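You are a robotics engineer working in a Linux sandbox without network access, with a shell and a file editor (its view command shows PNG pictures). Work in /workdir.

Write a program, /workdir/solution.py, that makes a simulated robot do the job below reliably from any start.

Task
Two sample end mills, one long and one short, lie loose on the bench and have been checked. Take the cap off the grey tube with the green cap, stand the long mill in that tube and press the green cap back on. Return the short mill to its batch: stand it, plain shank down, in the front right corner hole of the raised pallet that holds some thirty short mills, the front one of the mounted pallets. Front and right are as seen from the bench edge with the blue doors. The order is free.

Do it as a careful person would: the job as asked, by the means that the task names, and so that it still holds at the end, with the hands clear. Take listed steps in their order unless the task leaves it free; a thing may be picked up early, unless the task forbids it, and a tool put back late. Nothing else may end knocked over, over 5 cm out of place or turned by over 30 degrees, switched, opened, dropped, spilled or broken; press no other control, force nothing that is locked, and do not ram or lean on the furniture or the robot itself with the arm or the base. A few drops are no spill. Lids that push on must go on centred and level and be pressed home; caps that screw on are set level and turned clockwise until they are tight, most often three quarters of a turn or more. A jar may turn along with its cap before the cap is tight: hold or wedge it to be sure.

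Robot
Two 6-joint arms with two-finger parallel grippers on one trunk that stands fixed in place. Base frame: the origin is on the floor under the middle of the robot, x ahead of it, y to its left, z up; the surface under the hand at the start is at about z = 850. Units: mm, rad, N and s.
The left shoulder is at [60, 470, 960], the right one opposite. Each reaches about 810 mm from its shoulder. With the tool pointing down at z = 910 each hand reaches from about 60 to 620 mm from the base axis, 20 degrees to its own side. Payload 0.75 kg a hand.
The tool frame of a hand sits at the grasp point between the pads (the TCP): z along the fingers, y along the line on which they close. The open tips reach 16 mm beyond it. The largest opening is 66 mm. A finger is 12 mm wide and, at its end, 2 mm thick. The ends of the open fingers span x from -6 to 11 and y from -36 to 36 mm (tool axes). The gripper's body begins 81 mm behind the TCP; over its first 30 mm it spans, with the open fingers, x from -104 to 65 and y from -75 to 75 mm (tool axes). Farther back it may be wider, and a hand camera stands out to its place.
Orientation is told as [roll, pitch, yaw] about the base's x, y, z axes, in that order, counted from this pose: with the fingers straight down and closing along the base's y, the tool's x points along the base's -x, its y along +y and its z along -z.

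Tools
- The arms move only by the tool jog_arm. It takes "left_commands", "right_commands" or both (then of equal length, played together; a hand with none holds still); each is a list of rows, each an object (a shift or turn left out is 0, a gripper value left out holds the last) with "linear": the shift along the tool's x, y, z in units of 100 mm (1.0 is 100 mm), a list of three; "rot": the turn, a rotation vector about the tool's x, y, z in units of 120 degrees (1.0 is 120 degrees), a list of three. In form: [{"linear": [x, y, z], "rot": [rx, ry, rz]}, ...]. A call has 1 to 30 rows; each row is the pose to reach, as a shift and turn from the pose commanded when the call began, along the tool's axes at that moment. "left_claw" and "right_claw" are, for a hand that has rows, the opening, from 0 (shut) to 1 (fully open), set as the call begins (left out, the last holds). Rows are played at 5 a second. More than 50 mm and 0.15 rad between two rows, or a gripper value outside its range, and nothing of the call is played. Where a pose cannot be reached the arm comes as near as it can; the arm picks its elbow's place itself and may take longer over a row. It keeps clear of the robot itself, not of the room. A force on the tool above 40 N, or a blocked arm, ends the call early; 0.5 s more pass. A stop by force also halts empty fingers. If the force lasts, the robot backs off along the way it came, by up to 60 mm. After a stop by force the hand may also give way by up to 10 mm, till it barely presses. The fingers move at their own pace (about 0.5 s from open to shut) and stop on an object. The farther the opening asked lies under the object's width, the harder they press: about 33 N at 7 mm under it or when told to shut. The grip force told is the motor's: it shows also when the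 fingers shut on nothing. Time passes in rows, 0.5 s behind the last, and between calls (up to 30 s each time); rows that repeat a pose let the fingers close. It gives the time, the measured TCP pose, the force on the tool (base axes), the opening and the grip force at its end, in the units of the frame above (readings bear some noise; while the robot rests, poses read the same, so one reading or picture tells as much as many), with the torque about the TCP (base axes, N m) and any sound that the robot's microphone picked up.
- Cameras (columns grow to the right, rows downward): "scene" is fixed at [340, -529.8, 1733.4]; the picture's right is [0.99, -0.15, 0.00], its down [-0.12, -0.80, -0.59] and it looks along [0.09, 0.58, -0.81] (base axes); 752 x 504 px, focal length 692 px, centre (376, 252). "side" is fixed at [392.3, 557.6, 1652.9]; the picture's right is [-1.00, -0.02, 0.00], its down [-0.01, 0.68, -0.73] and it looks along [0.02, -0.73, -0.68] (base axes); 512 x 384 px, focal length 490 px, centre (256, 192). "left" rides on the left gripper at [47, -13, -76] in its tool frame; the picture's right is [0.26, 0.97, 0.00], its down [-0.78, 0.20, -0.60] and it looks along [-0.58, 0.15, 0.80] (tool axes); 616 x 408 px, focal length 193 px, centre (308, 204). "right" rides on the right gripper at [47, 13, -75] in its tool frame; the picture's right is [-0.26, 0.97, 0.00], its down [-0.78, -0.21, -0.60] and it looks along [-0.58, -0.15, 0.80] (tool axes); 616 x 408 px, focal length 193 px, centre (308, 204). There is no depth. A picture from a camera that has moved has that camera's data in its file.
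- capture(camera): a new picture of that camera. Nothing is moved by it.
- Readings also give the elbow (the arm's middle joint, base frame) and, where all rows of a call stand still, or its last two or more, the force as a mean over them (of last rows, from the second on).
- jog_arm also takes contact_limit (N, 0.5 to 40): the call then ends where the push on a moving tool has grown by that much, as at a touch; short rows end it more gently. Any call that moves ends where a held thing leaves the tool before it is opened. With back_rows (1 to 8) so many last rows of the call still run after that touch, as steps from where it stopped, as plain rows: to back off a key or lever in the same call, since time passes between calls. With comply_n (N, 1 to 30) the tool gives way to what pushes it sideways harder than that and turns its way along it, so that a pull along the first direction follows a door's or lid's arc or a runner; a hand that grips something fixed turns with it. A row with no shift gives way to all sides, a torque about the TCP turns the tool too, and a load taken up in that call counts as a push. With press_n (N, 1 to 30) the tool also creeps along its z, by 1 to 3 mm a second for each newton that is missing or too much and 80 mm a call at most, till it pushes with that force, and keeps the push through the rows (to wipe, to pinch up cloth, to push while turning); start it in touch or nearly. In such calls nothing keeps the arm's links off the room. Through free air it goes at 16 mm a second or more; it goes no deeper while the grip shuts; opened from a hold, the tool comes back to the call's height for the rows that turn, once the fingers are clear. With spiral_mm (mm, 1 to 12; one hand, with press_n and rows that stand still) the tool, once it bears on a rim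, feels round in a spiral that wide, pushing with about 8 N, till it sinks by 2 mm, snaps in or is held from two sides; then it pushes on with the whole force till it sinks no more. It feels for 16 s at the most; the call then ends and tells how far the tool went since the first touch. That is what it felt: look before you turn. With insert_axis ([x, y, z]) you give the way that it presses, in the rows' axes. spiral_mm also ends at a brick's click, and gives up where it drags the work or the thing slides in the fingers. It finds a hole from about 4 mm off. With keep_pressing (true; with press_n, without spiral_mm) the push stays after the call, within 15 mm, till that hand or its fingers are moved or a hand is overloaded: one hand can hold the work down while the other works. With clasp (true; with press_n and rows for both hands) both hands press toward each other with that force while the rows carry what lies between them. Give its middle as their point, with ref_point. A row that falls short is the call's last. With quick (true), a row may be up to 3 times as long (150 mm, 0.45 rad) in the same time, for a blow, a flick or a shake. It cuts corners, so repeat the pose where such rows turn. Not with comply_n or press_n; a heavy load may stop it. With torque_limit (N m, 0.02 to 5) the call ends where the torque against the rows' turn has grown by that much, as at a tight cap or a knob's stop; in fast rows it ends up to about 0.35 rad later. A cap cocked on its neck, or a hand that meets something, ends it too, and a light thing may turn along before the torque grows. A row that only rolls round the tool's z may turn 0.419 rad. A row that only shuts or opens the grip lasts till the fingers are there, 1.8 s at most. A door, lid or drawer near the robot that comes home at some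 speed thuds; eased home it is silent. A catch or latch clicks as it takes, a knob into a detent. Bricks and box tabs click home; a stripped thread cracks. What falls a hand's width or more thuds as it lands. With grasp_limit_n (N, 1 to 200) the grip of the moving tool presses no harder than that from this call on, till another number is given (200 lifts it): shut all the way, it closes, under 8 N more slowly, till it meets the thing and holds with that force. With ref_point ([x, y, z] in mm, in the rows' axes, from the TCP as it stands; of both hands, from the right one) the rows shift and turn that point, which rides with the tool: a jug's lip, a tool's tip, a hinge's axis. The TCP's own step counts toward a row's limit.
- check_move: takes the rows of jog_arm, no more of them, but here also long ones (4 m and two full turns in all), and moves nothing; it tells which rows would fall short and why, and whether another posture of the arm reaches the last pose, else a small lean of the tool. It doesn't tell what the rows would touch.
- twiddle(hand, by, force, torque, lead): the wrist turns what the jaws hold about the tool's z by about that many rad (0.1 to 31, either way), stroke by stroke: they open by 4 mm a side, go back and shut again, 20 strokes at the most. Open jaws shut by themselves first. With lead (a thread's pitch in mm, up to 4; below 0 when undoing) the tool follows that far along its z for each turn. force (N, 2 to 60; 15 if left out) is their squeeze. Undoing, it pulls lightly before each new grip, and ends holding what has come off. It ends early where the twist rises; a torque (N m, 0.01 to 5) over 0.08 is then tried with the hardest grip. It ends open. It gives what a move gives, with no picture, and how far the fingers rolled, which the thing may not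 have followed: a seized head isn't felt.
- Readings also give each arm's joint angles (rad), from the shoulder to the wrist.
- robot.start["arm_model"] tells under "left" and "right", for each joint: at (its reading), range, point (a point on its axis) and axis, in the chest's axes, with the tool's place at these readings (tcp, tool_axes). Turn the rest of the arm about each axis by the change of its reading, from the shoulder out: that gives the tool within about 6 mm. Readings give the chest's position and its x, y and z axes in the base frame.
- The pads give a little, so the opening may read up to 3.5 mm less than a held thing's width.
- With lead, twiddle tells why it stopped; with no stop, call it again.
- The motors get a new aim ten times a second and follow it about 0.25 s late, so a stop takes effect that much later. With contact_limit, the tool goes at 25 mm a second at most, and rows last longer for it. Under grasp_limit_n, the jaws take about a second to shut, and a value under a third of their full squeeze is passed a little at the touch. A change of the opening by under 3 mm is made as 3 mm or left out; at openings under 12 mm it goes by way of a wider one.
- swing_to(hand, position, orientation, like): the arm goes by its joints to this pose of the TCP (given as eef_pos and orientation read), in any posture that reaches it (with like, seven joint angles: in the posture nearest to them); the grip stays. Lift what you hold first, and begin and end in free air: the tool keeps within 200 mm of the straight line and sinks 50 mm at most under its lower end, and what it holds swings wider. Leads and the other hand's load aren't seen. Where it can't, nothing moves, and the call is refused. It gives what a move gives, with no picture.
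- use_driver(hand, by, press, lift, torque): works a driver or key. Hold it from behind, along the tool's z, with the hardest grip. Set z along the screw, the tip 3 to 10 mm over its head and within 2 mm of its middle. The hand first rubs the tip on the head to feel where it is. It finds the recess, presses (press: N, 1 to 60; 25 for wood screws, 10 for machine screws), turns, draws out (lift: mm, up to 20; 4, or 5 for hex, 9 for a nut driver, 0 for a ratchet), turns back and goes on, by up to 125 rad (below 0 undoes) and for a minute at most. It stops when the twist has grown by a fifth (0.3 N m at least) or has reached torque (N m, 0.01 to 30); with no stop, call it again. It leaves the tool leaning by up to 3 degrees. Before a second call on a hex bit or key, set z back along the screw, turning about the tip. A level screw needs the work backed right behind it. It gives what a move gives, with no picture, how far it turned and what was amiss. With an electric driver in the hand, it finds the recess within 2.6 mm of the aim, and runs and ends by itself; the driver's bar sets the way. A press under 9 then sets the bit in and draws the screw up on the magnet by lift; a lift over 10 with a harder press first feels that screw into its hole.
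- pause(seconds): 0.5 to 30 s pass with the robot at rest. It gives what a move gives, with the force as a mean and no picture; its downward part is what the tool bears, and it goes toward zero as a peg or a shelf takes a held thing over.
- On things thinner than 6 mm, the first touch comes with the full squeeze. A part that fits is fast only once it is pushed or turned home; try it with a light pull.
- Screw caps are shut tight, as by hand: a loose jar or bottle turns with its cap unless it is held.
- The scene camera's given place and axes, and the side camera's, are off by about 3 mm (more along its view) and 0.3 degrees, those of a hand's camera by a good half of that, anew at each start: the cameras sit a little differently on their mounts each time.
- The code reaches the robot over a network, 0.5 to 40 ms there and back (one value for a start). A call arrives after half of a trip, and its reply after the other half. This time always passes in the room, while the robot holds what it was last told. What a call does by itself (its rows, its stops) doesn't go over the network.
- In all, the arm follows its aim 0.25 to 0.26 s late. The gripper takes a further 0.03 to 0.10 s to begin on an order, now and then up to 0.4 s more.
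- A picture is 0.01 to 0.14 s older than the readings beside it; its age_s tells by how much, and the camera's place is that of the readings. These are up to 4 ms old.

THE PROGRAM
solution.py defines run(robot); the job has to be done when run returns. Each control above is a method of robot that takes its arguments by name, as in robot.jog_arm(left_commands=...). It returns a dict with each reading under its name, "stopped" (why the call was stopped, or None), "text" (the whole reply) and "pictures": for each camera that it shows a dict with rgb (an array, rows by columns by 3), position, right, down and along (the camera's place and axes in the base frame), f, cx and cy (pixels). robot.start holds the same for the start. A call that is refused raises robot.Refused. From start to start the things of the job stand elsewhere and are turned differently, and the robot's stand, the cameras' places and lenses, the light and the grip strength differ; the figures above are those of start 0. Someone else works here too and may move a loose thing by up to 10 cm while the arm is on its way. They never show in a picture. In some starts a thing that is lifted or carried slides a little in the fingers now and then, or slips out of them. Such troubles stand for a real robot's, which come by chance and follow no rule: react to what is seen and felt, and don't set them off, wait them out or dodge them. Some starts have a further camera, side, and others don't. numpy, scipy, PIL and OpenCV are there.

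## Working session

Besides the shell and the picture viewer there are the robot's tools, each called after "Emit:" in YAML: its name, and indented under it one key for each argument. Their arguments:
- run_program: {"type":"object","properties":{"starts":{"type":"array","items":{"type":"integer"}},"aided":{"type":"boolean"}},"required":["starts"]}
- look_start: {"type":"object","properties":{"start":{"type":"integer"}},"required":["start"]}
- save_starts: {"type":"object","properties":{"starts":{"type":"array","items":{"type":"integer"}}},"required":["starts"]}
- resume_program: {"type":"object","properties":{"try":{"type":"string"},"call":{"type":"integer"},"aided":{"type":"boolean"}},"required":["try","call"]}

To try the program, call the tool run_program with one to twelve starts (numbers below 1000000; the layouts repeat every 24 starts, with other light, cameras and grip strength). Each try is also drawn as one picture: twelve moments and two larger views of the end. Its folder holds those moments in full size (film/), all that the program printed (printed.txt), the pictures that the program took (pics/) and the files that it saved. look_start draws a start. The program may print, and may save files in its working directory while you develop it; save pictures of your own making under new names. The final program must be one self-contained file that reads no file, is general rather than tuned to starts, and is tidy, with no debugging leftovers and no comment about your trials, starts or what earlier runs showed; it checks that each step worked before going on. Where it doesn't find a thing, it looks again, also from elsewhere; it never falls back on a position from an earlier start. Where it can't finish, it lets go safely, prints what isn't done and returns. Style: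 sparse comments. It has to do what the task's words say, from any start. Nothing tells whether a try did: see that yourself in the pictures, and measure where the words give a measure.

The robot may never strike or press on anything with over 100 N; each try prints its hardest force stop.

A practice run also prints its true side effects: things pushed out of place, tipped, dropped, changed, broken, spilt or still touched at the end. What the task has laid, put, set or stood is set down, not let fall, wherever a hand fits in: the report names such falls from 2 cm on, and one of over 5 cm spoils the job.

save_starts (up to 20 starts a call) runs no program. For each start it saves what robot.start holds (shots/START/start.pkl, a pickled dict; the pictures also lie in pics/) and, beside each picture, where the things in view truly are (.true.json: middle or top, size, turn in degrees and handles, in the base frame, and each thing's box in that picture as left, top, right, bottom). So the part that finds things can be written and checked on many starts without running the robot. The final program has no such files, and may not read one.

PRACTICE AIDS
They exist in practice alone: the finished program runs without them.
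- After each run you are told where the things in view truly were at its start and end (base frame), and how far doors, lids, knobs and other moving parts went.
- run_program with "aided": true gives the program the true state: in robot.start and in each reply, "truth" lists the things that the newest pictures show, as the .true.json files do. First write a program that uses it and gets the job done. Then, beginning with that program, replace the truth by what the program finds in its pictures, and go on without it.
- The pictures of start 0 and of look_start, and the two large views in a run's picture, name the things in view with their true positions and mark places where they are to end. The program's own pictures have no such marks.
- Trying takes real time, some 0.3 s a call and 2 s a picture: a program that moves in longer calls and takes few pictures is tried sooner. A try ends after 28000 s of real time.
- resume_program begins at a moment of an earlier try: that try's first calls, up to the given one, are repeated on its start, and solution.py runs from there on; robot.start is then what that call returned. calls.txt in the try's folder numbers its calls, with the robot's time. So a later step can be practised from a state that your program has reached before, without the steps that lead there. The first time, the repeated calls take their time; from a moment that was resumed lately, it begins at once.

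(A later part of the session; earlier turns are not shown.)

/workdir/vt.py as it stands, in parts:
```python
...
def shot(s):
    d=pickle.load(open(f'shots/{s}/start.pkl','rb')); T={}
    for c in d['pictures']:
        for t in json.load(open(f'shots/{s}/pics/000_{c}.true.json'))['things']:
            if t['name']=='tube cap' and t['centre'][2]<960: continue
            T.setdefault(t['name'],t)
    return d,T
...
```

View /workdir/v/a.png

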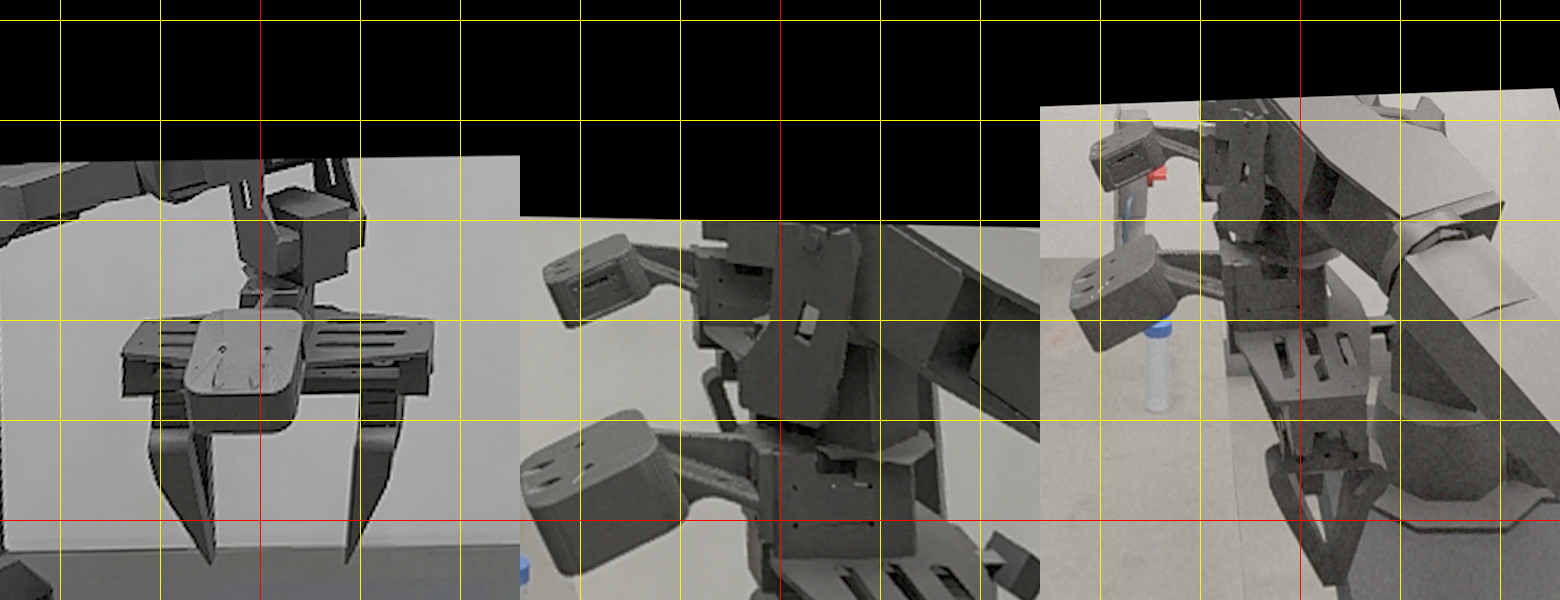

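```bash
cd /workdir; ls; wc -l *.py src/*.py; cat base.py
```

```text
base.py
cal.pkl
crop.py
e1.py
e2.py
e3.py
mont.py
pal.py
pics
runs
shots
solution.py
src
start0
summ.py
t1.py
t2.py
t3.py
t4.py
t5.py
t6.py
t7.py
t8.py
t9.py
v
vt.py
  133 base.py
    4 crop.py
   22 e1.py
   12 e2.py
   35 e3.py
   13 mont.py
   92 pal.py
  168 solution.py
   15 summ.py
   13 t1.py
   21 t2.py
   19 t3.py
    9 t4.py
   12 t5.py
   27 t6.py
   16 t7.py
   16 t8.py
   12 t9.py
   26 vt.py
  135 src/a_geometry.py
  126 src/b_pallet.py
  926 total
import numpy as np, pickle, time
from scipy.spatial.transform import Rotation as Rot
R0=np.diag([-1.,1.,-1.])
def unit(v): v=np.asarray(v,float); return v/np.linalg.norm(v)
def rv(v): return Rot.from_rotvec(v).as_matrix()
def log(R): return Rot.from_matrix(R).as_rotvec()
def ori2R(o): return Rot.from_euler('xyz',o).as_matrix()@R0
def R2ori(R): return Rot.from_matrix(R@R0).as_euler('xyz')
def frame(z,x):
    z=unit(z); x=np.asarray(x,float); x=unit(x-z*(x@z)); return np.column_stack([x,np.cross(z,x),z])
class Rig:
    def __init__(s,robot):
        s.r=robot; s.last=robot.start; s.log=[]; s.keep('start',{},robot.start)
    def keep(s,name,kw,rep):
        d={k:v for k,v in rep.items() if k!='pictures'}
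        d['pictures']={c:dict(p) for c,p in rep.get('pictures',{}).items()}
        s.log.append((name,kw,d))
    def call(s,name,**kw):
        rep=getattr(s.r,name)(**kw); s.keep(name,kw,rep)
        if 'left_eef_pos' in rep: s.last=rep
        return rep
    def save(s): pickle.dump(s.log,open('log.pkl','wb'))
    def pose(s,h): return np.array(s.last[h+'_eef_pos']),ori2R(s.last[h+'_orientation'])
    def rel(s,h,dp,dR=np.zeros(3),step=30,rstep=0.12,hold=0,claw=None,**kw):
        p,R=s.pose(h); dp=np.asarray(dp,float)
        n=max(1,int(np.ceil(max(np.linalg.norm(dp)/step,np.linalg.norm(dR)/rstep))))
        rows=[{'linear':list(R.T@dp*k/n/100),'rot':list(R.T@dR*k/n/(2*np.pi/3))} for k in range(1,n+1)]
        rows+=[rows[-1]]*hold
        a={h+'_commands':rows}
        if claw is not None: a[h+'_claw']=claw
        return s.call('jog_arm',**a,**kw)
    def goto(s,h,p1,R1,**kw):
        p,R=s.pose(h)
        return s.rel(h,np.asarray(p1)-p,log(R1@R.T),**kw)
    def show(s,h,tag=''):
        l=s.last
        print(tag,l['clock'],l[h+'_eef_pos'],l[h+'_orientation'],'F',l[h+'_ft_force'],'w',l[h+'_grip_width'],l[h+'_finger_force'],'q',l[h+'_joint angles'],l['stopped'])
SH={'left':np.array([60.,470,960]),'right':np.array([60.,-470,960])}
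MIR={'left':np.array([-1,1,1,-1,1,-1.]),'right':np.ones(6)}
UP=np.array([59.5,0,300.]); FORE=300.; HAND=199.8
LO=np.array([-3.05,-1.81,0.04,-3.05,-1.83,-3.05]); HI=np.array([3.05,1.22,3.10,3.05,2.19,3.05])
def Ry(a): c,s=np.cos(a),np.sin(a); return np.array([[c,0,s],[0,1,0],[-s,0,c]])
def Rz(a): c,s=np.cos(a),np.sin(a); return np.array([[c,-s,0],[s,c,0],[0,0,1]])
def chain(h,q):
    A=Rz(q[0]); B=A@Ry(q[1]); C=B@Ry(q[2]); D=C@Rz(q[3]); E=D@Ry(q[4]); R=E@Rz(q[5])
    el=SH[h]+B@UP; w=el+C[:,2]*FORE; p=w+R[:,2]*HAND
    return p,R,[SH[h],SH[h],el,w,w,w],[A[:,2],A[:,1],A[:,1],C[:,2],D[:,1],E[:,2]]
def fk(h,q): return chain(h,q)[:2]
def jac(h,q):
    p,R,P,A=chain(h,q); return np.array([np.r_[np.cross(a,p-o),a] for o,a in zip(P,A)]).T
def wrap(a): return (a+np.pi)%(2*np.pi)-np.pi
def ik(h,p,R,near=None):
    w=np.asarray(p,float)-R[:,2]*HAND-SH[h]; q0=np.arctan2(w[1],w[0]); r=np.hypot(w[0],w[1]); d=np.linalg.norm(w)
    u=np.linalg.norm(UP); off=np.arctan2(UP[0],UP[2]); c=(d*d-u*u-FORE**2)/(2*u*FORE)
    if abs(c)>1: return None
    b=np.arccos(c); q1=np.arctan2(r,w[2])-np.arctan2(FORE*np.sin(b),u+FORE*c)-off; q2=b+off
    W=(Rz(q0)@Ry(q1+q2)).T@R; out=[]
    for s in (1,-1):
        q=np.array([q0,q1,q2,np.arctan2(s*W[1,2],s*W[0,2]),s*np.arccos(np.clip(W[2,2],-1,1)),np.arctan2(s*W[2,1],-s*W[2,0])])
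        if (q>=LO).all() and (q<=HI).all(): out.append(q)
    if not out: return None
    ref=np.array([0,0,1,0,1,0.]) if near is None else near
    return min(out,key=lambda q:np.abs(q-ref)[3:].sum())
def qread(rep,h):
    q=np.array(rep[h+'_joint angles'])[[0,1,3,4,5,6]]*MIR[h]
    p,R=np.array(rep[h+'_eef_pos']),ori2R(rep[h+'_orientation'])
    pp,RR=fk(h,q); J=jac(h,q); W=np.r_[[1/0.1]*3,[1/0.0006]*3]
    A=np.vstack([J*W[:,None],np.eye(6)/0.0006]); b=np.r_[np.r_[p-pp,log(R@RR.T)]*W,np.zeros(6)]
    return q+np.linalg.lstsq(A,b,rcond=None)[0]
def tau(rep,h):
    J=jac(h,qread(rep,h)); return J.T@np.r_[np.array(rep[h+'_ft_force'])/1000,rep[h+'_moment']]
class JRig(Rig):
    def __init__(s,robot):
        super().__init__(robot); s.qc={}
    def swing(s,h,p,R):
        q=ik(h,p,R); m=q*MIR[h]
        s.call('swing_to',hand=h,position=list(map(float,p)),orientation=list(R2ori(R)),like=[m[0],m[1],0,*m[2:]]); s.qc[h]=q
    def play(s,h,qs,claw=None,**kw):
        p,R=fk(h,s.qc[h]); rows=[]
        for q in qs:
            p1,R1=fk(h,q); rows.append({'linear':list(R.T@(p1-p)/100),'rot':list(log(R.T@R1)/(2*np.pi/3))})
        a={h+'_commands':rows}
        if claw is not None: a[h+'_claw']=claw
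        r=s.call('jog_arm',**a,**kw); s.qc[h]=np.array(qs[-1]); s.log[-1][1]['qc']=s.qc[h].copy(); return r
def grid(xs,ys,zs): return np.array([[x,y,z] for x in xs for y in ys for z in zs],float)
BODY=np.vstack([grid([-6,11],[-36,0,36],[16]),grid([-20,25],[-70,0,70],[-40]),grid([-30,30],[-75,-37,0,37,75],[-81,-111]),grid([-104,-70,65],[-28,28],[-81,-125]),grid([-35,35],[-35,35],[-150,-200])])
class Arm:
    def __init__(s,g,h):
        s.g=g; s.h=h; s.mid=np.array([0,-21.5,-6,0,-1.5,0])/1000; s.band=np.array([2.5,18,9,2.5,3.5,3])/1000
        s.cmd=None
    @property
    def q(s): return qread(s.g.last,s.h)
    def sync(s):
        c=s.q+s.mid; p,R=fk(s.h,c); m=c*MIR[s.h]
        s.g.call('swing_to',hand=s.h,position=list(map(float,p)),orientation=list(R2ori(R)),like=[m[0],m[1],0,*m[2:]]); s.cmd=c
    def send(s,cmds,claw=None,**kw):
        dense=[]; prev=s.cmd
        for c in cmds:
            (p0,A),(p1,B)=fk(s.h,prev),fk(s.h,c)
            n=int(np.ceil(max(np.linalg.norm(p1-p0)/45,np.linalg.norm(log(A.T@B))/0.135,1e-6)))
            dense+=[prev+(c-prev)*k/n for k in range(1,n+1)]; prev=c
        for i in range(0,len(dense),30):
            p,R=fk(s.h,s.cmd); rows=[]
            for q in dense[i:i+30]:
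                p1,R1=fk(s.h,q); rows.append({'linear':list(R.T@(p1-p)/100),'rot':list(log(R.T@R1)/(2*np.pi/3))})
            a={s.h+'_commands':rows}
            if claw is not None: a[s.h+'_claw']=claw
            r=s.g.call('jog_arm',**a,**kw); s.cmd=q; s.g.log[-1][1]['qc']=q.copy()
            if r['stopped']: print('STOP',r['stopped']); s.sync(); return False
        return True
    def follow(s,path,learn=True,relax=True,**kw):
        at=s.q; cmds=[]; start=at.copy(); sign=np.zeros(6)
        for q in path:
            go=np.abs(q-at)>0.0008; sign=np.where(go,np.sign(q-at),sign); at=np.where(go,q,at)
            cmds.append(at+s.mid+s.band*sign)
        if relax: cmds+=[cmds[-1],at+s.mid]
        ok=s.send(cmds,**kw)
        if ok and learn: s.mid+=np.clip(0.4*(at-s.q)*np.abs(sign),-0.004,0.004)
        return ok
    def joint(s,q1,**kw):
        q0=s.q; n=int(np.ceil(np.abs(q1-q0).max()/0.08+1e-6))
        return s.follow([q0+(q1-q0)*k/n for k in range(1,n+1)],**kw)
    def line(s,p1,R1,step=25,**kw):
        q=s.q; p0,R0_=fk(s.h,q); w=log(R1@R0_.T); p1=np.asarray(p1,float)
        n=int(np.ceil(max(np.linalg.norm(p1-p0)/step,np.linalg.norm(w)/0.1,1e-6))); path=[]
        for k in range(1,n+1):
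            q=ik(s.h,p0+(p1-p0)*k/n,rv(w*k/n)@R0_,q); assert q is not None,('unreachable',p1); path.append(q)
        return s.follow(path,**kw)
    def exact(s,p1,R1,tol=1.0,tries=4,**kw):
        for k in range(tries):
            s.line(p1,R1,**kw); p,R=fk(s.h,s.q); e=np.linalg.norm(p-p1)
            if e<tol and np.linalg.norm(log(R@R1.T))<0.01: break
        return e,k
```

```bash
cd /workdir; cat src/a_geometry.py src/b_pallet.py; cat vt.py mont.py
```

```text
"""Pack the long end mill into its tube and return the short one to its pallet."""
import itertools

import cv2
import numpy as np
from scipy.optimize import least_squares
from scipy.spatial.transform import Rotation

# Sizes and heights in mm.
BENCH = 850.0
MILL_R = 5.0
LONG, SHORT = 128.0, 89.0
TUBE_R, TUBE_H = 14.0, 134.0
CAP_R, CAP_H, CAP_OVERLAP = 16.25, 14.0, 11.0
PLATE, HOLE_DEPTH, PITCH, COLUMNS, ROWS = BENCH + 161.0, 34.0, 20.0, 8, 12

X, Y, Z = np.eye(3)
DOWN = np.diag([-1.0, 1.0, -1.0])


class Trouble(Exception):
    """A step did not work and may be tried again."""


def unit(v):
    v = np.asarray(v, float)
    return v / np.linalg.norm(v, axis=-1, keepdims=True)


def turn(vector):
    return Rotation.from_rotvec(vector).as_matrix()


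def turn_of(matrix):
    return Rotation.from_matrix(matrix).as_rotvec()


def about_y(a):
    c, s = np.cos(a), np.sin(a)
    return np.array([[c, 0, s], [0, 1, 0], [-s, 0, c]])


def about_z(a):
    c, s = np.cos(a), np.sin(a)
    return np.array([[c, -s, 0], [s, c, 0], [0, 0, 1]])


def heading(a):
    return np.array([np.cos(a), np.sin(a), 0.0])


def bearing(v):
    return np.arctan2(v[1], v[0])


def wrap(a):
    return (a + np.pi) % (2 * np.pi) - np.pi


def at_height(p, z):
    return np.array([p[0], p[1], z], float)


def axes(z, x):
    """Tool axes with the fingers along z and the camera side toward x."""
    z = unit(z)
    x = unit(np.asarray(x, float) - z * np.dot(x, z))
    return np.column_stack([x, np.cross(z, x), z])


def aimed(yaw, dip):
    """Tool axes pointing along yaw and dip below level, the camera underneath."""
    h = heading(yaw)
    return axes(h * np.cos(dip) - Z * np.sin(dip), -h * np.sin(dip) - Z * np.cos(dip))


class View:
    """A picture with the pose of its camera."""

    def __init__(self, rgb, position, rotation, focal, centre):
        self.rgb, self.p, self.R, self.f, self.c = rgb, position, rotation, focal, centre

    @classmethod
    def of(cls, picture):
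        u, _, vt = np.linalg.svd(np.column_stack([picture[k] for k in ("right", "down", "along")]))
        centre = np.array([picture["cx"], picture["cy"]], float) - 0.5
        return cls(np.asarray(picture["rgb"]), np.array(picture["position"], float), u @ vt, picture["f"], centre)

    def placed(self, position, rotation):
        return View(self.rgb, position, rotation, self.f, self.c)

    def nudged(self, by):
        return self.placed(self.p + by[:3], turn(by[3:]) @ self.R)

    def grey(self):
        return self.rgb.astype(np.float32).mean(axis=2)

    def project(self, points):
        q = (np.asarray(points, float) - self.p) @ self.R
        return q[..., :2] / np.maximum(q[..., 2:], 1e-3) * self.f + self.c

    def shows(self, points, margin=1):
        uv = self.project(points)
        return ((uv >= margin) & (uv <= np.array(self.rgb.shape[1::-1]) - 1 - margin)).all(axis=-1)

    def rays(self, pixels):
        xy = (np.asarray(pixels, float) - self.c) / self.f
        return unit(np.concatenate([xy, np.ones_like(xy[..., :1])], axis=-1) @ self.R.T)

    def on_level(self, pixels, z):
        d = self.rays(pixels)
        return self.p + d * (z - self.p[2]) / np.minimum(d[..., 2:], -1e-6)

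    def sample(self, image, points):
        uv = np.clip(self.project(points), -1e4, 1e4).astype(np.float32)
        return cv2.remap(image, uv[..., 0], uv[..., 1], cv2.INTER_LINEAR, borderMode=cv2.BORDER_REPLICATE)

    def scale(self, point):
        """Pixels per mm at a point."""
        return self.f / max((point - self.p) @ self.R[:, 2], 1.0)


def level_grid(x0, x1, y0, y1, z, step):
    x, y = np.meshgrid(np.arange(x0, x1 + step / 2, step), np.arange(y0, y1 + step / 2, step))
    return np.dstack([x, y, np.full(x.shape, z)])


def blur(image, sigma):
    return cv2.GaussianBlur(image, (0, 0), sigma)


def vertex(a, b, c):
    """Offset of the extremum of the parabola through three samples."""
    bend = a - 2 * b + c
    return np.clip(0.5 * (a - c) / np.where(np.abs(bend) < 1e-9, 1e-9, bend), -1, 1)


# ---- The pallet. Its frame has the origin in the front right hole of the top plate.

def plate_drawing(box, step):
    """Expected brightness of the pallet's top: plate 1, openings 0, rails brighter."""
    far_x, far_y = PITCH * (COLUMNS - 0.5), PITCH * (ROWS - 0.5)
    grid, total = level_grid(*box, 0, step), 0
    for dx, dy in itertools.product((-0.33, 0, 0.33), repeat=2):
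        x, y = grid[..., 0] + dx * step, grid[..., 1] + dy * step
        u, v = (x + 10) % PITCH - 10, (y + 10) % PITCH - 10
        opening = (np.hypot(u, v) < 6.9) | (np.abs(u) + np.abs(v) > 15.5)
        plate = (x > -10) & (x < far_x) & (y > -10) & (y < far_y)
        rails = (x > -13) & (x < far_x + 3) & (y > -23) & (y < far_y + 13)
        total = total + np.where(plate, 1.0 - opening, np.where(rails, 1.3, 0.55))
    return (total / 9).astype(np.float32)


def contrast(image, step):
    detail = image - blur(image, 9 / step)
    return detail / np.sqrt(blur(detail * detail, 12 / step) + 0.01)


PLATE_BOX = (-20, 160, -30, 250)
PLATE_DRAWING = contrast(plate_drawing(PLATE_BOX, 2.5), 2.5)
CELL_DRAWING = plate_drawing((9, 31, 9, 31), 0.5)


def without_glints(patch):
    level = np.percentile(patch, 68)
    return np.maximum(np.minimum(patch, 2.2 * level - patch), 0.35 * level).astype(np.float32)


def match_holes(view, grey, reach, spare=0):
    """Finds holes near where a view in the pallet's frame expects them: (cell, pixel, quality)."""
    step, found = 0.5, []
    n = int(reach / step)
    around = level_grid(-11 - reach, 11 + reach, -11 - reach, 11 + reach, 0, step)
    for cell in itertools.product(range(-spare, COLUMNS + spare), range(-spare, ROWS + spare)):
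        hole = at_height(np.array(cell) * PITCH, 0)
        if not view.shows(hole + around[::len(around) - 1, ::len(around) - 1]).all():
            continue
        uv = view.project([hole, hole + X, hole + Y])
        scales = np.linalg.svd(uv[1:] - uv[0])[1]
        if scales[1] < 0.25:
            continue
        drawing = blur(CELL_DRAWING, max(0.6, 0.6 / scales.mean() / step))
        fit = cv2.matchTemplate(without_glints(view.sample(grey, hole + around)), drawing, cv2.TM_CCOEFF_NORMED)
        j, i = np.unravel_index(fit.argmax(), fit.shape)
        if fit[j, i] > 0.45 and 0 < i < 2 * n and 0 < j < 2 * n:
            shift = np.array([i + vertex(*fit[j, i - 1:i + 2]) - n, j + vertex(*fit[j - 1:j + 2, i]) - n, 0]) * step
            found.append((cell, view.project(hole + shift), fit[j, i]))
    return found


def lock_on_holes(view, grey, reaches=(5, 3, 2), slack=(12.0, 0.06)):
    """Moves a view in the pallet's frame till the holes fit. Gives it with holes, pixels and qualities."""
    by = np.zeros(6)
    for reach in reaches:
        found = match_holes(view.nudged(by), grey, reach)
        if len(found) < 8:
            return None
        holes = np.array([at_height(np.array(f[0]) * PITCH, 0) for f in found])
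        pixels, quality = np.array([f[1] for f in found]), np.array([f[2] for f in found])

        def misfit(b):
            off = (view.nudged(b).project(holes) - pixels) * 2 * quality[:, None] ** 2
            return np.r_[off.ravel(), 0.2 * b[:3] / slack[0], 0.2 * b[3:] / slack[1]]
        by = least_squares(misfit, by, loss="cauchy", f_scale=0.15 * reach, x_scale=[1] * 3 + [0.005] * 3).x
    view = view.nudged(by)
    good = np.linalg.norm(view.project(holes) - pixels, axis=1) < 0.7
    return (view, holes[good], pixels[good], quality[good]) if good.sum() >= 8 else None


def plate_scores(view, log_grey, box):
    """How well the whole plate fits with its origin at each point of a box in the view's frame."""
    grid = level_grid(*(np.array(box) + PLATE_BOX), 0, 2.5)
    seen = view.shows(grid).astype(np.float32)
    image = contrast(view.sample(log_grey, grid), 2.5) * cv2.erode(seen, np.ones((5, 5)))
    return cv2.matchTemplate(image, PLATE_DRAWING, cv2.TM_CCORR) / PLATE_DRAWING.size


def border_drawings(box):
    """The plate's border in a box, and what the box would show if the holes went on."""
    inward = np.array([40 if box[0] < 60 else -40] * 2 + [40 if box[2] < 100 else -40] * 2)
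    return box, blur(plate_drawing(box, 1.0), 0.8), blur(plate_drawing(np.array(box) + inward, 1.0), 0.8)


BORDERS = ([border_drawings((x, x + 40, y, y + 38)) for x in (-18, 20, 60, 100, 118) for y in (-27, 209)] +
           [border_drawings((x, x + 27, y, y + 40)) for x in (-16, 129) for y in range(-10, 230, 40)])


def border_score(view, grey):
    """Tells the plate from its shifts by whole holes."""
    total = 0.0
    for box, border, endless in BORDERS:
        grid = level_grid(*box, 0, 1.0)
        if view.shows(grid).all():
            image = view.sample(grey, grid)
            image = np.log(np.minimum(image, 1.15 * np.percentile(image, 80)) + 15).astype(np.float32)
            fits = [max(cv2.matchTemplate(image, t, cv2.TM_CCOEFF_NORMED)[0, 0], 0) for t in (border, endless)]
            total += float(fits[0] ** 3 - fits[1] ** 3)
    return total


def find_plate(view, box, turns, slack=(12.0, 0.06), tries=3):
    """Searches a box of the base frame for the plate. Gives a lock in the pallet's frame and its score."""
    grey = view.grey()
    log_grey = np.log(blur(grey, 0.7) + 12)
    lifted = view.nudged(np.r_[0, 0, -PLATE, 0, 0, 0])
    guesses = []
    for vector in turns:
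        scores = plate_scores(lifted.nudged(np.r_[0, 0, 0, vector]), log_grey, box)
        j, i = np.unravel_index(scores.argmax(), scores.shape)
        guesses.append((scores[j, i], np.r_[-box[0] - 2.5 * i, -box[2] - 2.5 * j, 0, vector]))
    best = None
    for _, guess in sorted(guesses, key=lambda g: -g[0])[:tries]:
        lock = lock_on_holes(lifted.nudged(guess), grey, slack=slack)
        if lock and (best is None or lock[3].sum() > best[3].sum()):
            best = lock
    if best is None:
        return None, 0.0
    shifts = [best[0].nudged(np.r_[i * PITCH, j * PITCH, 0, 0, 0, 0]) for i in range(-3, 4) for j in range(-4, 5)]
    scores = np.array([border_score(v, grey) for v in shifts])
    order = np.argsort(-scores)
    return lock_on_holes(shifts[order[0]], grey, (2,), slack), scores[order[0]], scores[order[1]]
import numpy as np,cv2,pickle,json
from mont import mont
def camof(p):
    R=np.column_stack([p['right'],p['down'],p['along']]); u,_,vt=np.linalg.svd(R)
    return dict(p=np.array(p['position'],float),R=u@vt,f=p['f'],c=np.array([p['cx'],p['cy']]),rgb=p['rgb'])
def proj(c,P):
    q=(np.asarray(P,float)-c['p'])@c['R']; return q[...,:2]/q[...,2:]*c['f']+c['c']-0.5
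def rect(c,x0,x1,y0,y1,z,res):
    xs=np.arange(x0,x1,res); ys=np.arange(y0,y1,res)
    X,Y=np.meshgrid(xs,ys); uv=proj(c,np.dstack([X,Y,np.full_like(X,z)])).astype(np.float32)
    return cv2.remap(c['rgb'],uv[...,0],uv[...,1],cv2.INTER_CUBIC)
def shot(s):
    d=pickle.load(open(f'shots/{s}/start.pkl','rb')); T={}
    for c in d['pictures']:
        for t in json.load(open(f'shots/{s}/pics/000_{c}.true.json'))['things']:
            if t['name']=='tube cap' and t['centre'][2]<960: continue
            T.setdefault(t['name'],t)
    return d,T
def ray(c,uv):
    d=c['R']@np.r_[(np.array(uv,float)+0.5-c['c'])/c['f'],1]; return d/np.linalg.norm(d)
def onplane(c,uv,z):
    d=ray(c,uv); return c['p']+d*(z-c['p'][2])/d[2]
def tri(obs):
    A=0;b=0
    for o,d in obs: M=np.eye(3)-np.outer(d,d); A=A+M; b=b+M@o
    return np.linalg.solve(A,b)
import sys,cv2,numpy as np
def mont(ims,cols,out,scale=1.0):
    h=max(i.shape[0] for i in ims); w=max(i.shape[1] for i in ims)
    rows=(len(ims)+cols-1)//cols
    M=np.zeros((rows*h,cols*w,3),np.uint8)
    for k,i in enumerate(ims):
        if i.ndim==2: i=cv2.cvtColor(i,cv2.COLOR_GRAY2BGR)
        M[k//cols*h:k//cols*h+i.shape[0],k%cols*w:k%cols*w+i.shape[1]]=i
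    if scale!=1: M=cv2.resize(M,None,fx=scale,fy=scale,interpolation=cv2.INTER_AREA if scale<1 else cv2.INTER_CUBIC)
    cv2.imwrite(out,M)
if __name__=='__main__':
    out=sys.argv[1]; cols=int(sys.argv[2]); sc=float(sys.argv[3])
    mont([cv2.imread(f) for f in sys.argv[4:]],cols,out,sc)
```

View /workdir/start0/pics/000_scene.png

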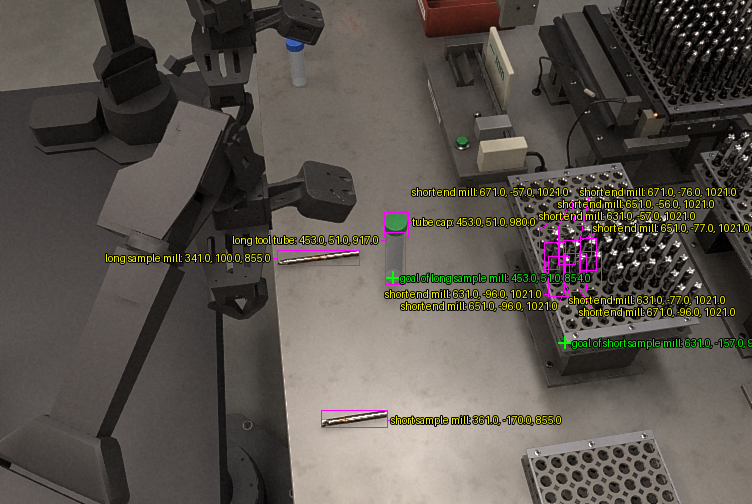

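View /workdir/start0/pics/000_side.png

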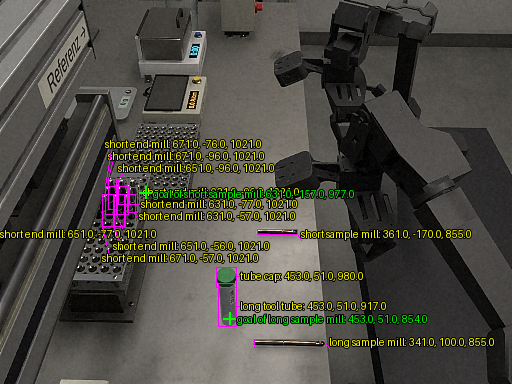

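```bash
cd /workdir; cat e3.py t6.py t8.py; python - <<'E'
from vt import *
for s in range(24):
    d,T=shot(s)
    print(s, 'side' in d['pictures'], {k:[round(x) for x in v['centre']] for k,v in T.items() if any(w in k for w in ('mill','tube','hole'))  and 'blue' not in k and 'yellow' not in k})
print(list(T.keys()))
for k,v in T.items(): print(k,v)
E
```

```text
def run(robot):
    g=Rig(robot); rng=np.random.default_rng(int(abs(robot.start['left_eef_pos'][0])*10))
    np.set_printoptions(precision=1,suppress=True,linewidth=200)
    H=[t for t in robot.start['truth'] if 'hole' in t['name']]
    H=np.array(H[0]['top']) if H else None
    print(H)
    arms={h:Arm(g,h) for h in ('left','right')}
    park={'left':ik('left',[280,400,1170],R0),'right':ik('right',[280,-400,1170],R0)}
    for h,a in arms.items(): a.sync(); a.joint(park[h])
    def free(h,q):
        p,R=fk(h,q); P=p+BODY@R.T
        if P[:,2].min()<1010: return False
        if ((P[:,0]>H[0]-40)&(P[:,2]<1090)).any(): return False
        if ((P[:,0]>H[0]-90)&(P[:,1]>H[1]+210)&(P[:,2]>1235)).any(): return False
        return P[:,0].max()<H[0]+40 and P[:,2].max()<1400 and P[:,0].min()>60 and (P[:,1].min()>-200 if h=='left' else P[:,1].max()<200)
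    for h,a in arms.items():
        n=0;tries=0
        while n<16 and tries<200000:
            tries+=1
            q=a.q+rng.normal(0,1,6)*[.25,.3,.4,.5,.5,1.2]
            if (q<LO+.05).any() or (q>HI-.05).any() or q[2]<.35 or q[4]<.2 or abs(q[3])>1.4: continue
            if not free(h,q): continue
            p,R=fk(h,q); c=p+R@[47,0,-76]
            T=np.array([[H[0]+i,H[1]+j,1011] for i in (0,60) for j in ((0,40) if h=='right' else (140,220))])
            t=(T-p)@R; d=T.mean(0)-c; dist=np.linalg.norm(d)
            u=(t[:,0]-47)/(t[:,2]+76)
            if (t[:,2]<0).any() or u.max()>0.15 or u.min()<-0.36 or np.abs(t[:,1]/(t[:,2]+76)).max()>0.8 or dist>290 or -d[2]/dist<0.52: continue
            if not all(free(h,a.q+(q-a.q)*k/10) for k in range(1,10)): continue
            a.joint(q); e=a.exact(p,R); print(h,np.round(q,2),e,a.mid*1000); g.call('capture',camera=h); n+=1
        path=None
        for k in range(1000):
            via=park[h]+rng.normal(0,0.1*(k>0),6)
            if all(free(h,a.q+(via-a.q)*k/10) for k in range(1,10)): break
        a.joint(via)
    g.save()
exec(open('base.py').read())
from scipy.optimize import least_squares
np.set_printoptions(precision=2,suppress=True,linewidth=200)
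D=pickle.load(open('cal.pkl','rb'))
def gtorque(h,q):
    p,R,P,A=chain(h,q)
    ms=[((P[1]+P[2])/2,0.8,2),((P[2]+P[3])/2,0.7,3),(P[3]+R[:,2]*90-R[:,0]*10,0.8,6)]
    return np.array([sum(np.cross(c-P[j],[0,0,-9.81*m])@A[j] for c,m,k in ms if j<k)/1000 for j in range(6)])
for mode in ('off','off+flex','off+flex+mount'):
  print(mode)
  for key in sorted({d[:2] for d in D}):
    dd=[d for d in D if d[:2]==key]; h=key[1]
    def res(t,wrapit=True):
        out=[]
        for s,_,rep,cp,cR,x,qual,m in dd:
            q=qread(rep,h); p,R=fk(h,q); cl=R.T@(cp-p); Rl=R.T@cR
            dq=np.radians(t[:6]).copy()
            if 'flex' in mode: dq+=np.radians(gtorque(h,q)*np.r_[0,t[6:9],t[9],0])
            p1,R1=fk(h,q+dq)
            c1=p1+R1@(cl+(t[10:13] if 'mount' in mode else 0)); 
            e=c1-(cp+x[:3]); e[:2]-=np.round(e[:2]/20)*20
            out.append(np.r_[e,np.degrees(log(R1@Rl@(rv(x[3:])@cR).T))*4])
        return np.array(out)
    t0=np.zeros(13)
    r=least_squares(lambda t:np.r_[res(t)[:,2:].ravel(),t*[1,1,1,.1,.1,.1,1,1,1,1,1,1,1]*.5],t0)
    r=least_squares(lambda t:np.r_[res(t).ravel(),t*.05],r.x,loss='soft_l1')
    e=res(r.x); print(key,r.x,'rms mm',np.sqrt((e[:,:3]**2).mean(0)),'deg',np.sqrt((e[:,3:]**2).mean(0))/4)
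import time,sys,pickle
exec(open('src/a_geometry.py').read()); exec(open('src/b_pallet.py').read())
from vt import shot
np.set_printoptions(precision=0,suppress=True,linewidth=200)
t0=time.time()
TU=[np.radians(r) for r in itertools.product((-6,-3,0,3,6),repeat=3) if np.linalg.norm(r)<7.5]
D=pickle.load(open('cal.pkl','rb')); k=0
for s in (0,1,3,6):
    L=pickle.load(open(f'runs/005_start{s}/log.pkl','rb')); H=np.array(shot(s)[1]['front pallet front right hole']['top'])
    for n,kw,d in L:
        if n!='capture': continue
        v=View.of(d['pictures'][kw['camera']]); k+=1
        r=find_plate(v,(480,780,-260,50),TU)
        if r[0] is None: print(k-1,'none',end='|'); continue
        l=r[0]; print(k-1,(l.__getitem__(0).p+[H[0],H[1],PLATE]-v.p)[:2],len(l[1]),f'{r[1]:.1f} {r[2]:.1f}',end=' | ' if k%5 else '\n')
print(time.time()-t0,len(TU))Traceback (most recent call last):
  File "<stdin>", line 4, in <module>
KeyError: 'centre'
```

```bash
cd /workdir; python - <<'E'
from vt import *
for s in range(24):
    d,T=shot(s)
    def c(v): return [round(x) for x in v.get('centre',v.get('top'))]
    print(s, int('side' in d['pictures']), {k[:11]:c(v) for k,v in T.items() if k in ('long sample mill','short sample mill','long tool tube','front pallet front right hole')})
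d,T=shot(0)
for k,v in T.items(): print(k,v)
print(d['text'][:1500])
E
```

```text
0 1 {'long tool t': [453, 51, 917], 'long sample': [341, 100, 855], 'short sampl': [361, -170, 855], 'front palle': [631, -157, 977]}
1 1 {'long tool t': [420, 27, 917], 'long sample': [291, 200, 855], 'short sampl': [310, -70, 855], 'front palle': [581, -57, 977]}
2 1 {'long tool t': [395, -66, 917], 'long sample': [341, 100, 855], 'short sampl': [361, -170, 855], 'front palle': [631, -157, 977]}
3 1 {'long tool t': [396, 20, 917], 'long sample': [341, 150, 855], 'short sampl': [360, -120, 855], 'front palle': [631, -107, 977]}
4 1 {'long tool t': [367, -61, 917], 'long sample': [341, 150, 855], 'short sampl': [360, -120, 855], 'front palle': [631, -107, 977]}
5 1 {'long tool t': [333, 101, 917], 'long sample': [341, 200, 855], 'short sampl': [361, -70, 855], 'front palle': [631, -57, 977]}
6 1 {'long tool t': [461, 75, 917], 'long sample': [341, 200, 855], 'short sampl': [361, -70, 855], 'front palle': [631, -57, 977]}
7 1 {'long tool t': [384, -17, 917], 'long sample': [391, 150, 855], 'short sampl': [410, -120, 855], 'front palle': [681, -107, 977]}
8 1 {'long tool t': [312, -61, 917], 'long sample': [291, 100, 855], 'short sampl': [311, -170, 855], 'front palle': [581, -157, 977]}
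9 1 {'long tool t': [324, 29, 917], 'long sample': [341, 150, 855], 'short sampl': [361, -120, 855], 'front palle': [631, -107, 977]}
10 1 {'long tool t': [450, 17, 917], 'long sample': [391, 150, 855], 'short sampl': [410, -120, 855], 'front palle': [681, -107, 977]}
11 1 {'long tool t': [520, 1, 917], 'long sample': [341, 150, 855], 'short sampl': [361, -120, 855], 'front palle': [631, -107, 977]}
12 1 {'long tool t': [428, 2, 917], 'long sample': [341, 150, 855], 'short sampl': [360, -120, 855], 'front palle': [631, -107, 977]}
13 1 {'long tool t': [571, 128, 917], 'long sample': [391, 150, 855], 'short sampl': [411, -120, 855], 'front palle': [681, -107, 977]}
14 1 {'long tool t': [521, 55, 917], 'long sample': [391, 150, 855], 'short sampl': [410, -120, 855], 'front palle': [681, -107, 977]}
15 1 {'long tool t': [456, -78, 917], 'long sample': [291, 150, 855], 'short sampl': [310, -120, 855], 'front palle': [581, -107, 977]}
16 1 {'long tool t': [278, 2, 917], 'long sample': [291, 150, 855], 'short sampl': [310, -120, 855], 'front palle': [581, -107, 977]}
17 1 {'long tool t': [443, 173, 917], 'long sample': [341, 200, 855], 'short sampl': [361, -70, 855], 'front palle': [631, -57, 977]}
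18 1 {'long tool t': [525, 123, 917], 'long sample': [391, 150, 855], 'short sampl': [411, -120, 855], 'front palle': [681, -107, 977]}
19 1 {'long tool t': [511, 125, 917], 'long sample': [341, 200, 855], 'short sampl': [361, -70, 855], 'front palle': [631, -57, 977]}
20 1 {'long tool t': [264, 71, 917], 'long sample': [291, 150, 855], 'short sampl': [310, -120, 855], 'front palle': [581, -107, 977]}
21 1 {'long tool t': [415, -28, 917], 'long sample': [341, 100, 855], 'short sampl': [360, -170, 855], 'front palle': [631, -157, 977]}
22 1 {'long tool t': [521, 13, 917], 'long sample': [341, 150, 855], 'short sampl': [360, -120, 855], 'front palle': [631, -107, 977]}
23 1 {'long tool t': [441, -67, 917], 'long sample': [341, 150, 855], 'short sampl': [360, -120, 855], 'front palle': [631, -107, 977]}
long tool tube {'name': 'long tool tube', 'centre': [453.0, 51.0, 917.0], 'size': [28.0, 28.0, 134.0], 'yaw': -138.0, 'tilt': 0, 'foot_top_z': [850.0, 984.0], 'box': [385, 232, 405, 284]}
long sample mill {'name': 'long sample mill', 'centre': [341.0, 100.0, 855.0], 'size': [10.0, 10.0, 128.0], 'yaw': -90.0, 'tilt': 90, 'foot_top_z': [850.0, 860.0], 'box': [277, 250, 359, 265]}
tube {'name': 'tube', 'top': [453.0, 51.0, 854.0], 'size': [16.0, 16.0], 'yaw': -138.0}
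short sample mill {'name': 'short sample mill', 'centre': [361.0, -170.0, 855.0], 'size': [10.0, 10.0, 89.0], 'yaw': -90.0, 'tilt': 90, 'foot_top_z': [850.0, 860.0], 'box': [321, 410, 387, 427]}
front pallet front right hole {'name': 'front pallet front right hole', 'top': [631.0, -157.0, 977.0], 'size': [12.0, 12.0], 'yaw': -90.0}
tube cap {'name': 'tube cap', 'centre': [453.0, 51.0, 980.0], 'size': [33.0, 32.0, 14.0], 'yaw': -138.0, 'tilt': 0, 'foot_top_z': [973.0, 987.0], 'box': [384, 212, 408, 237]}
short end mill {'name': 'short end mill', 'centre': [631.0, -96.0, 1021.0], 'size': [10.0, 10.0, 89.0], 'yaw': 157.0, 'tilt': 0, 'foot_top_z': [977.0, 1066.0], 'box': [548, 256, 569, 296]}
clock: 0.0
left_eef_pos: [265.8, 117.1, 1161.8]
left_orientation: [0.011, 0.007, 0.0]
left_ft_force: [-0.9, 0.4, -1.6]
left_moment: [-0.07, -0.03, -0.01]
left_grip_width: 66.0
left_finger_force: 0.0
left_joint angles: [1.042, 0.283, 0.0, 0.84, 0.002, 2.033, 1.042]
left_elbow: [131.0, 348.0, 1230.9]
right_eef_pos: [259.2, -130.7, 1162.3]
right_orientation: [-0.011, 0.007, 0.0]
right_ft_force: [0.1, 0.6, 1.0]
right_moment: [-0.04, 0.05, 0.02]
right_grip_width: 66.0
right_finger_force: 0.0
right_joint angles: [1.04, 0.211, 0.0, 0.942, 0.002, 2.0, 1.04]
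right_elbow: [121.1, -365.0, 1241.1]
chest position: [0.0, 0.0, 959.8]
chest axes: [[1.0, 0.0, 0.0], [0.0, 1.0, 0.0], [0.0, 0.0, 1.0]]
```

```bash
cd /workdir; df -h . | tail -1; ls runs runs/005_start0 runs/005_start0/pics | head -60; head -12 runs/005_start0/calls.txt; cat runs/005_start0/pics/000_right.json; du -sh runs/005_start0/*
```

```text
/dev/vda        252G  1.7G   80G   3% /
runs:
003_start0
004_start1
005_start0
005_start1
005_start3
005_start6

runs/005_start0:
calls.txt
film
film.png
log.pkl
pics
printed.txt
solution.py

runs/005_start0/pics:
000_left.json
000_left.png
000_right.json
000_right.png
000_scene.json
000_scene.png
000_side.json
000_side.png
014_right.json
014_right.png
020_right.json
020_right.png
029_right.json
029_right.png
036_right.json
036_right.png
043_right.json
043_right.png
050_right.json
050_right.png
057_right.json
057_right.png
061_right.json
061_right.png
066_right.json
066_right.png
072_right.json
072_right.png
080_right.json
080_right.png
084_right.json
084_right.png
087_right.json
087_right.png
094_right.json
094_right.png
101_right.json
101_right.png
108_right.json
108_right.png
1 0.8 s swing_to
2 3.7 s jog_arm
3 4.4 s swing_to
4 7.3 s jog_arm
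5 38.5 s jog_arm
6 44.8 s jog_arm
7 45.9 s jog_arm
8 47.0 s jog_arm
9 48.1 s jog_arm
10 49.3 s jog_arm
11 49.3 s capture
12 53.5 s jog_arm
{"position": [212.0, -116.5, 1237.5], "right": [0.2555, 0.9667, -0.0126], "down": [0.7801, -0.1984, 0.5933], "along": [0.5711, -0.1613, -0.8048], "f": 193.4, "cx": 308.0, "cy": 204.0, "age_s": 0.022}4.0K	runs/005_start0/calls.txt
2.8M	runs/005_start0/film
1.3M	runs/005_start0/film.png
16M	runs/005_start0/log.pkl
7.9M	runs/005_start0/pics
4.0K	runs/005_start0/printed.txt
12K	runs/005_start0/solution.py
```

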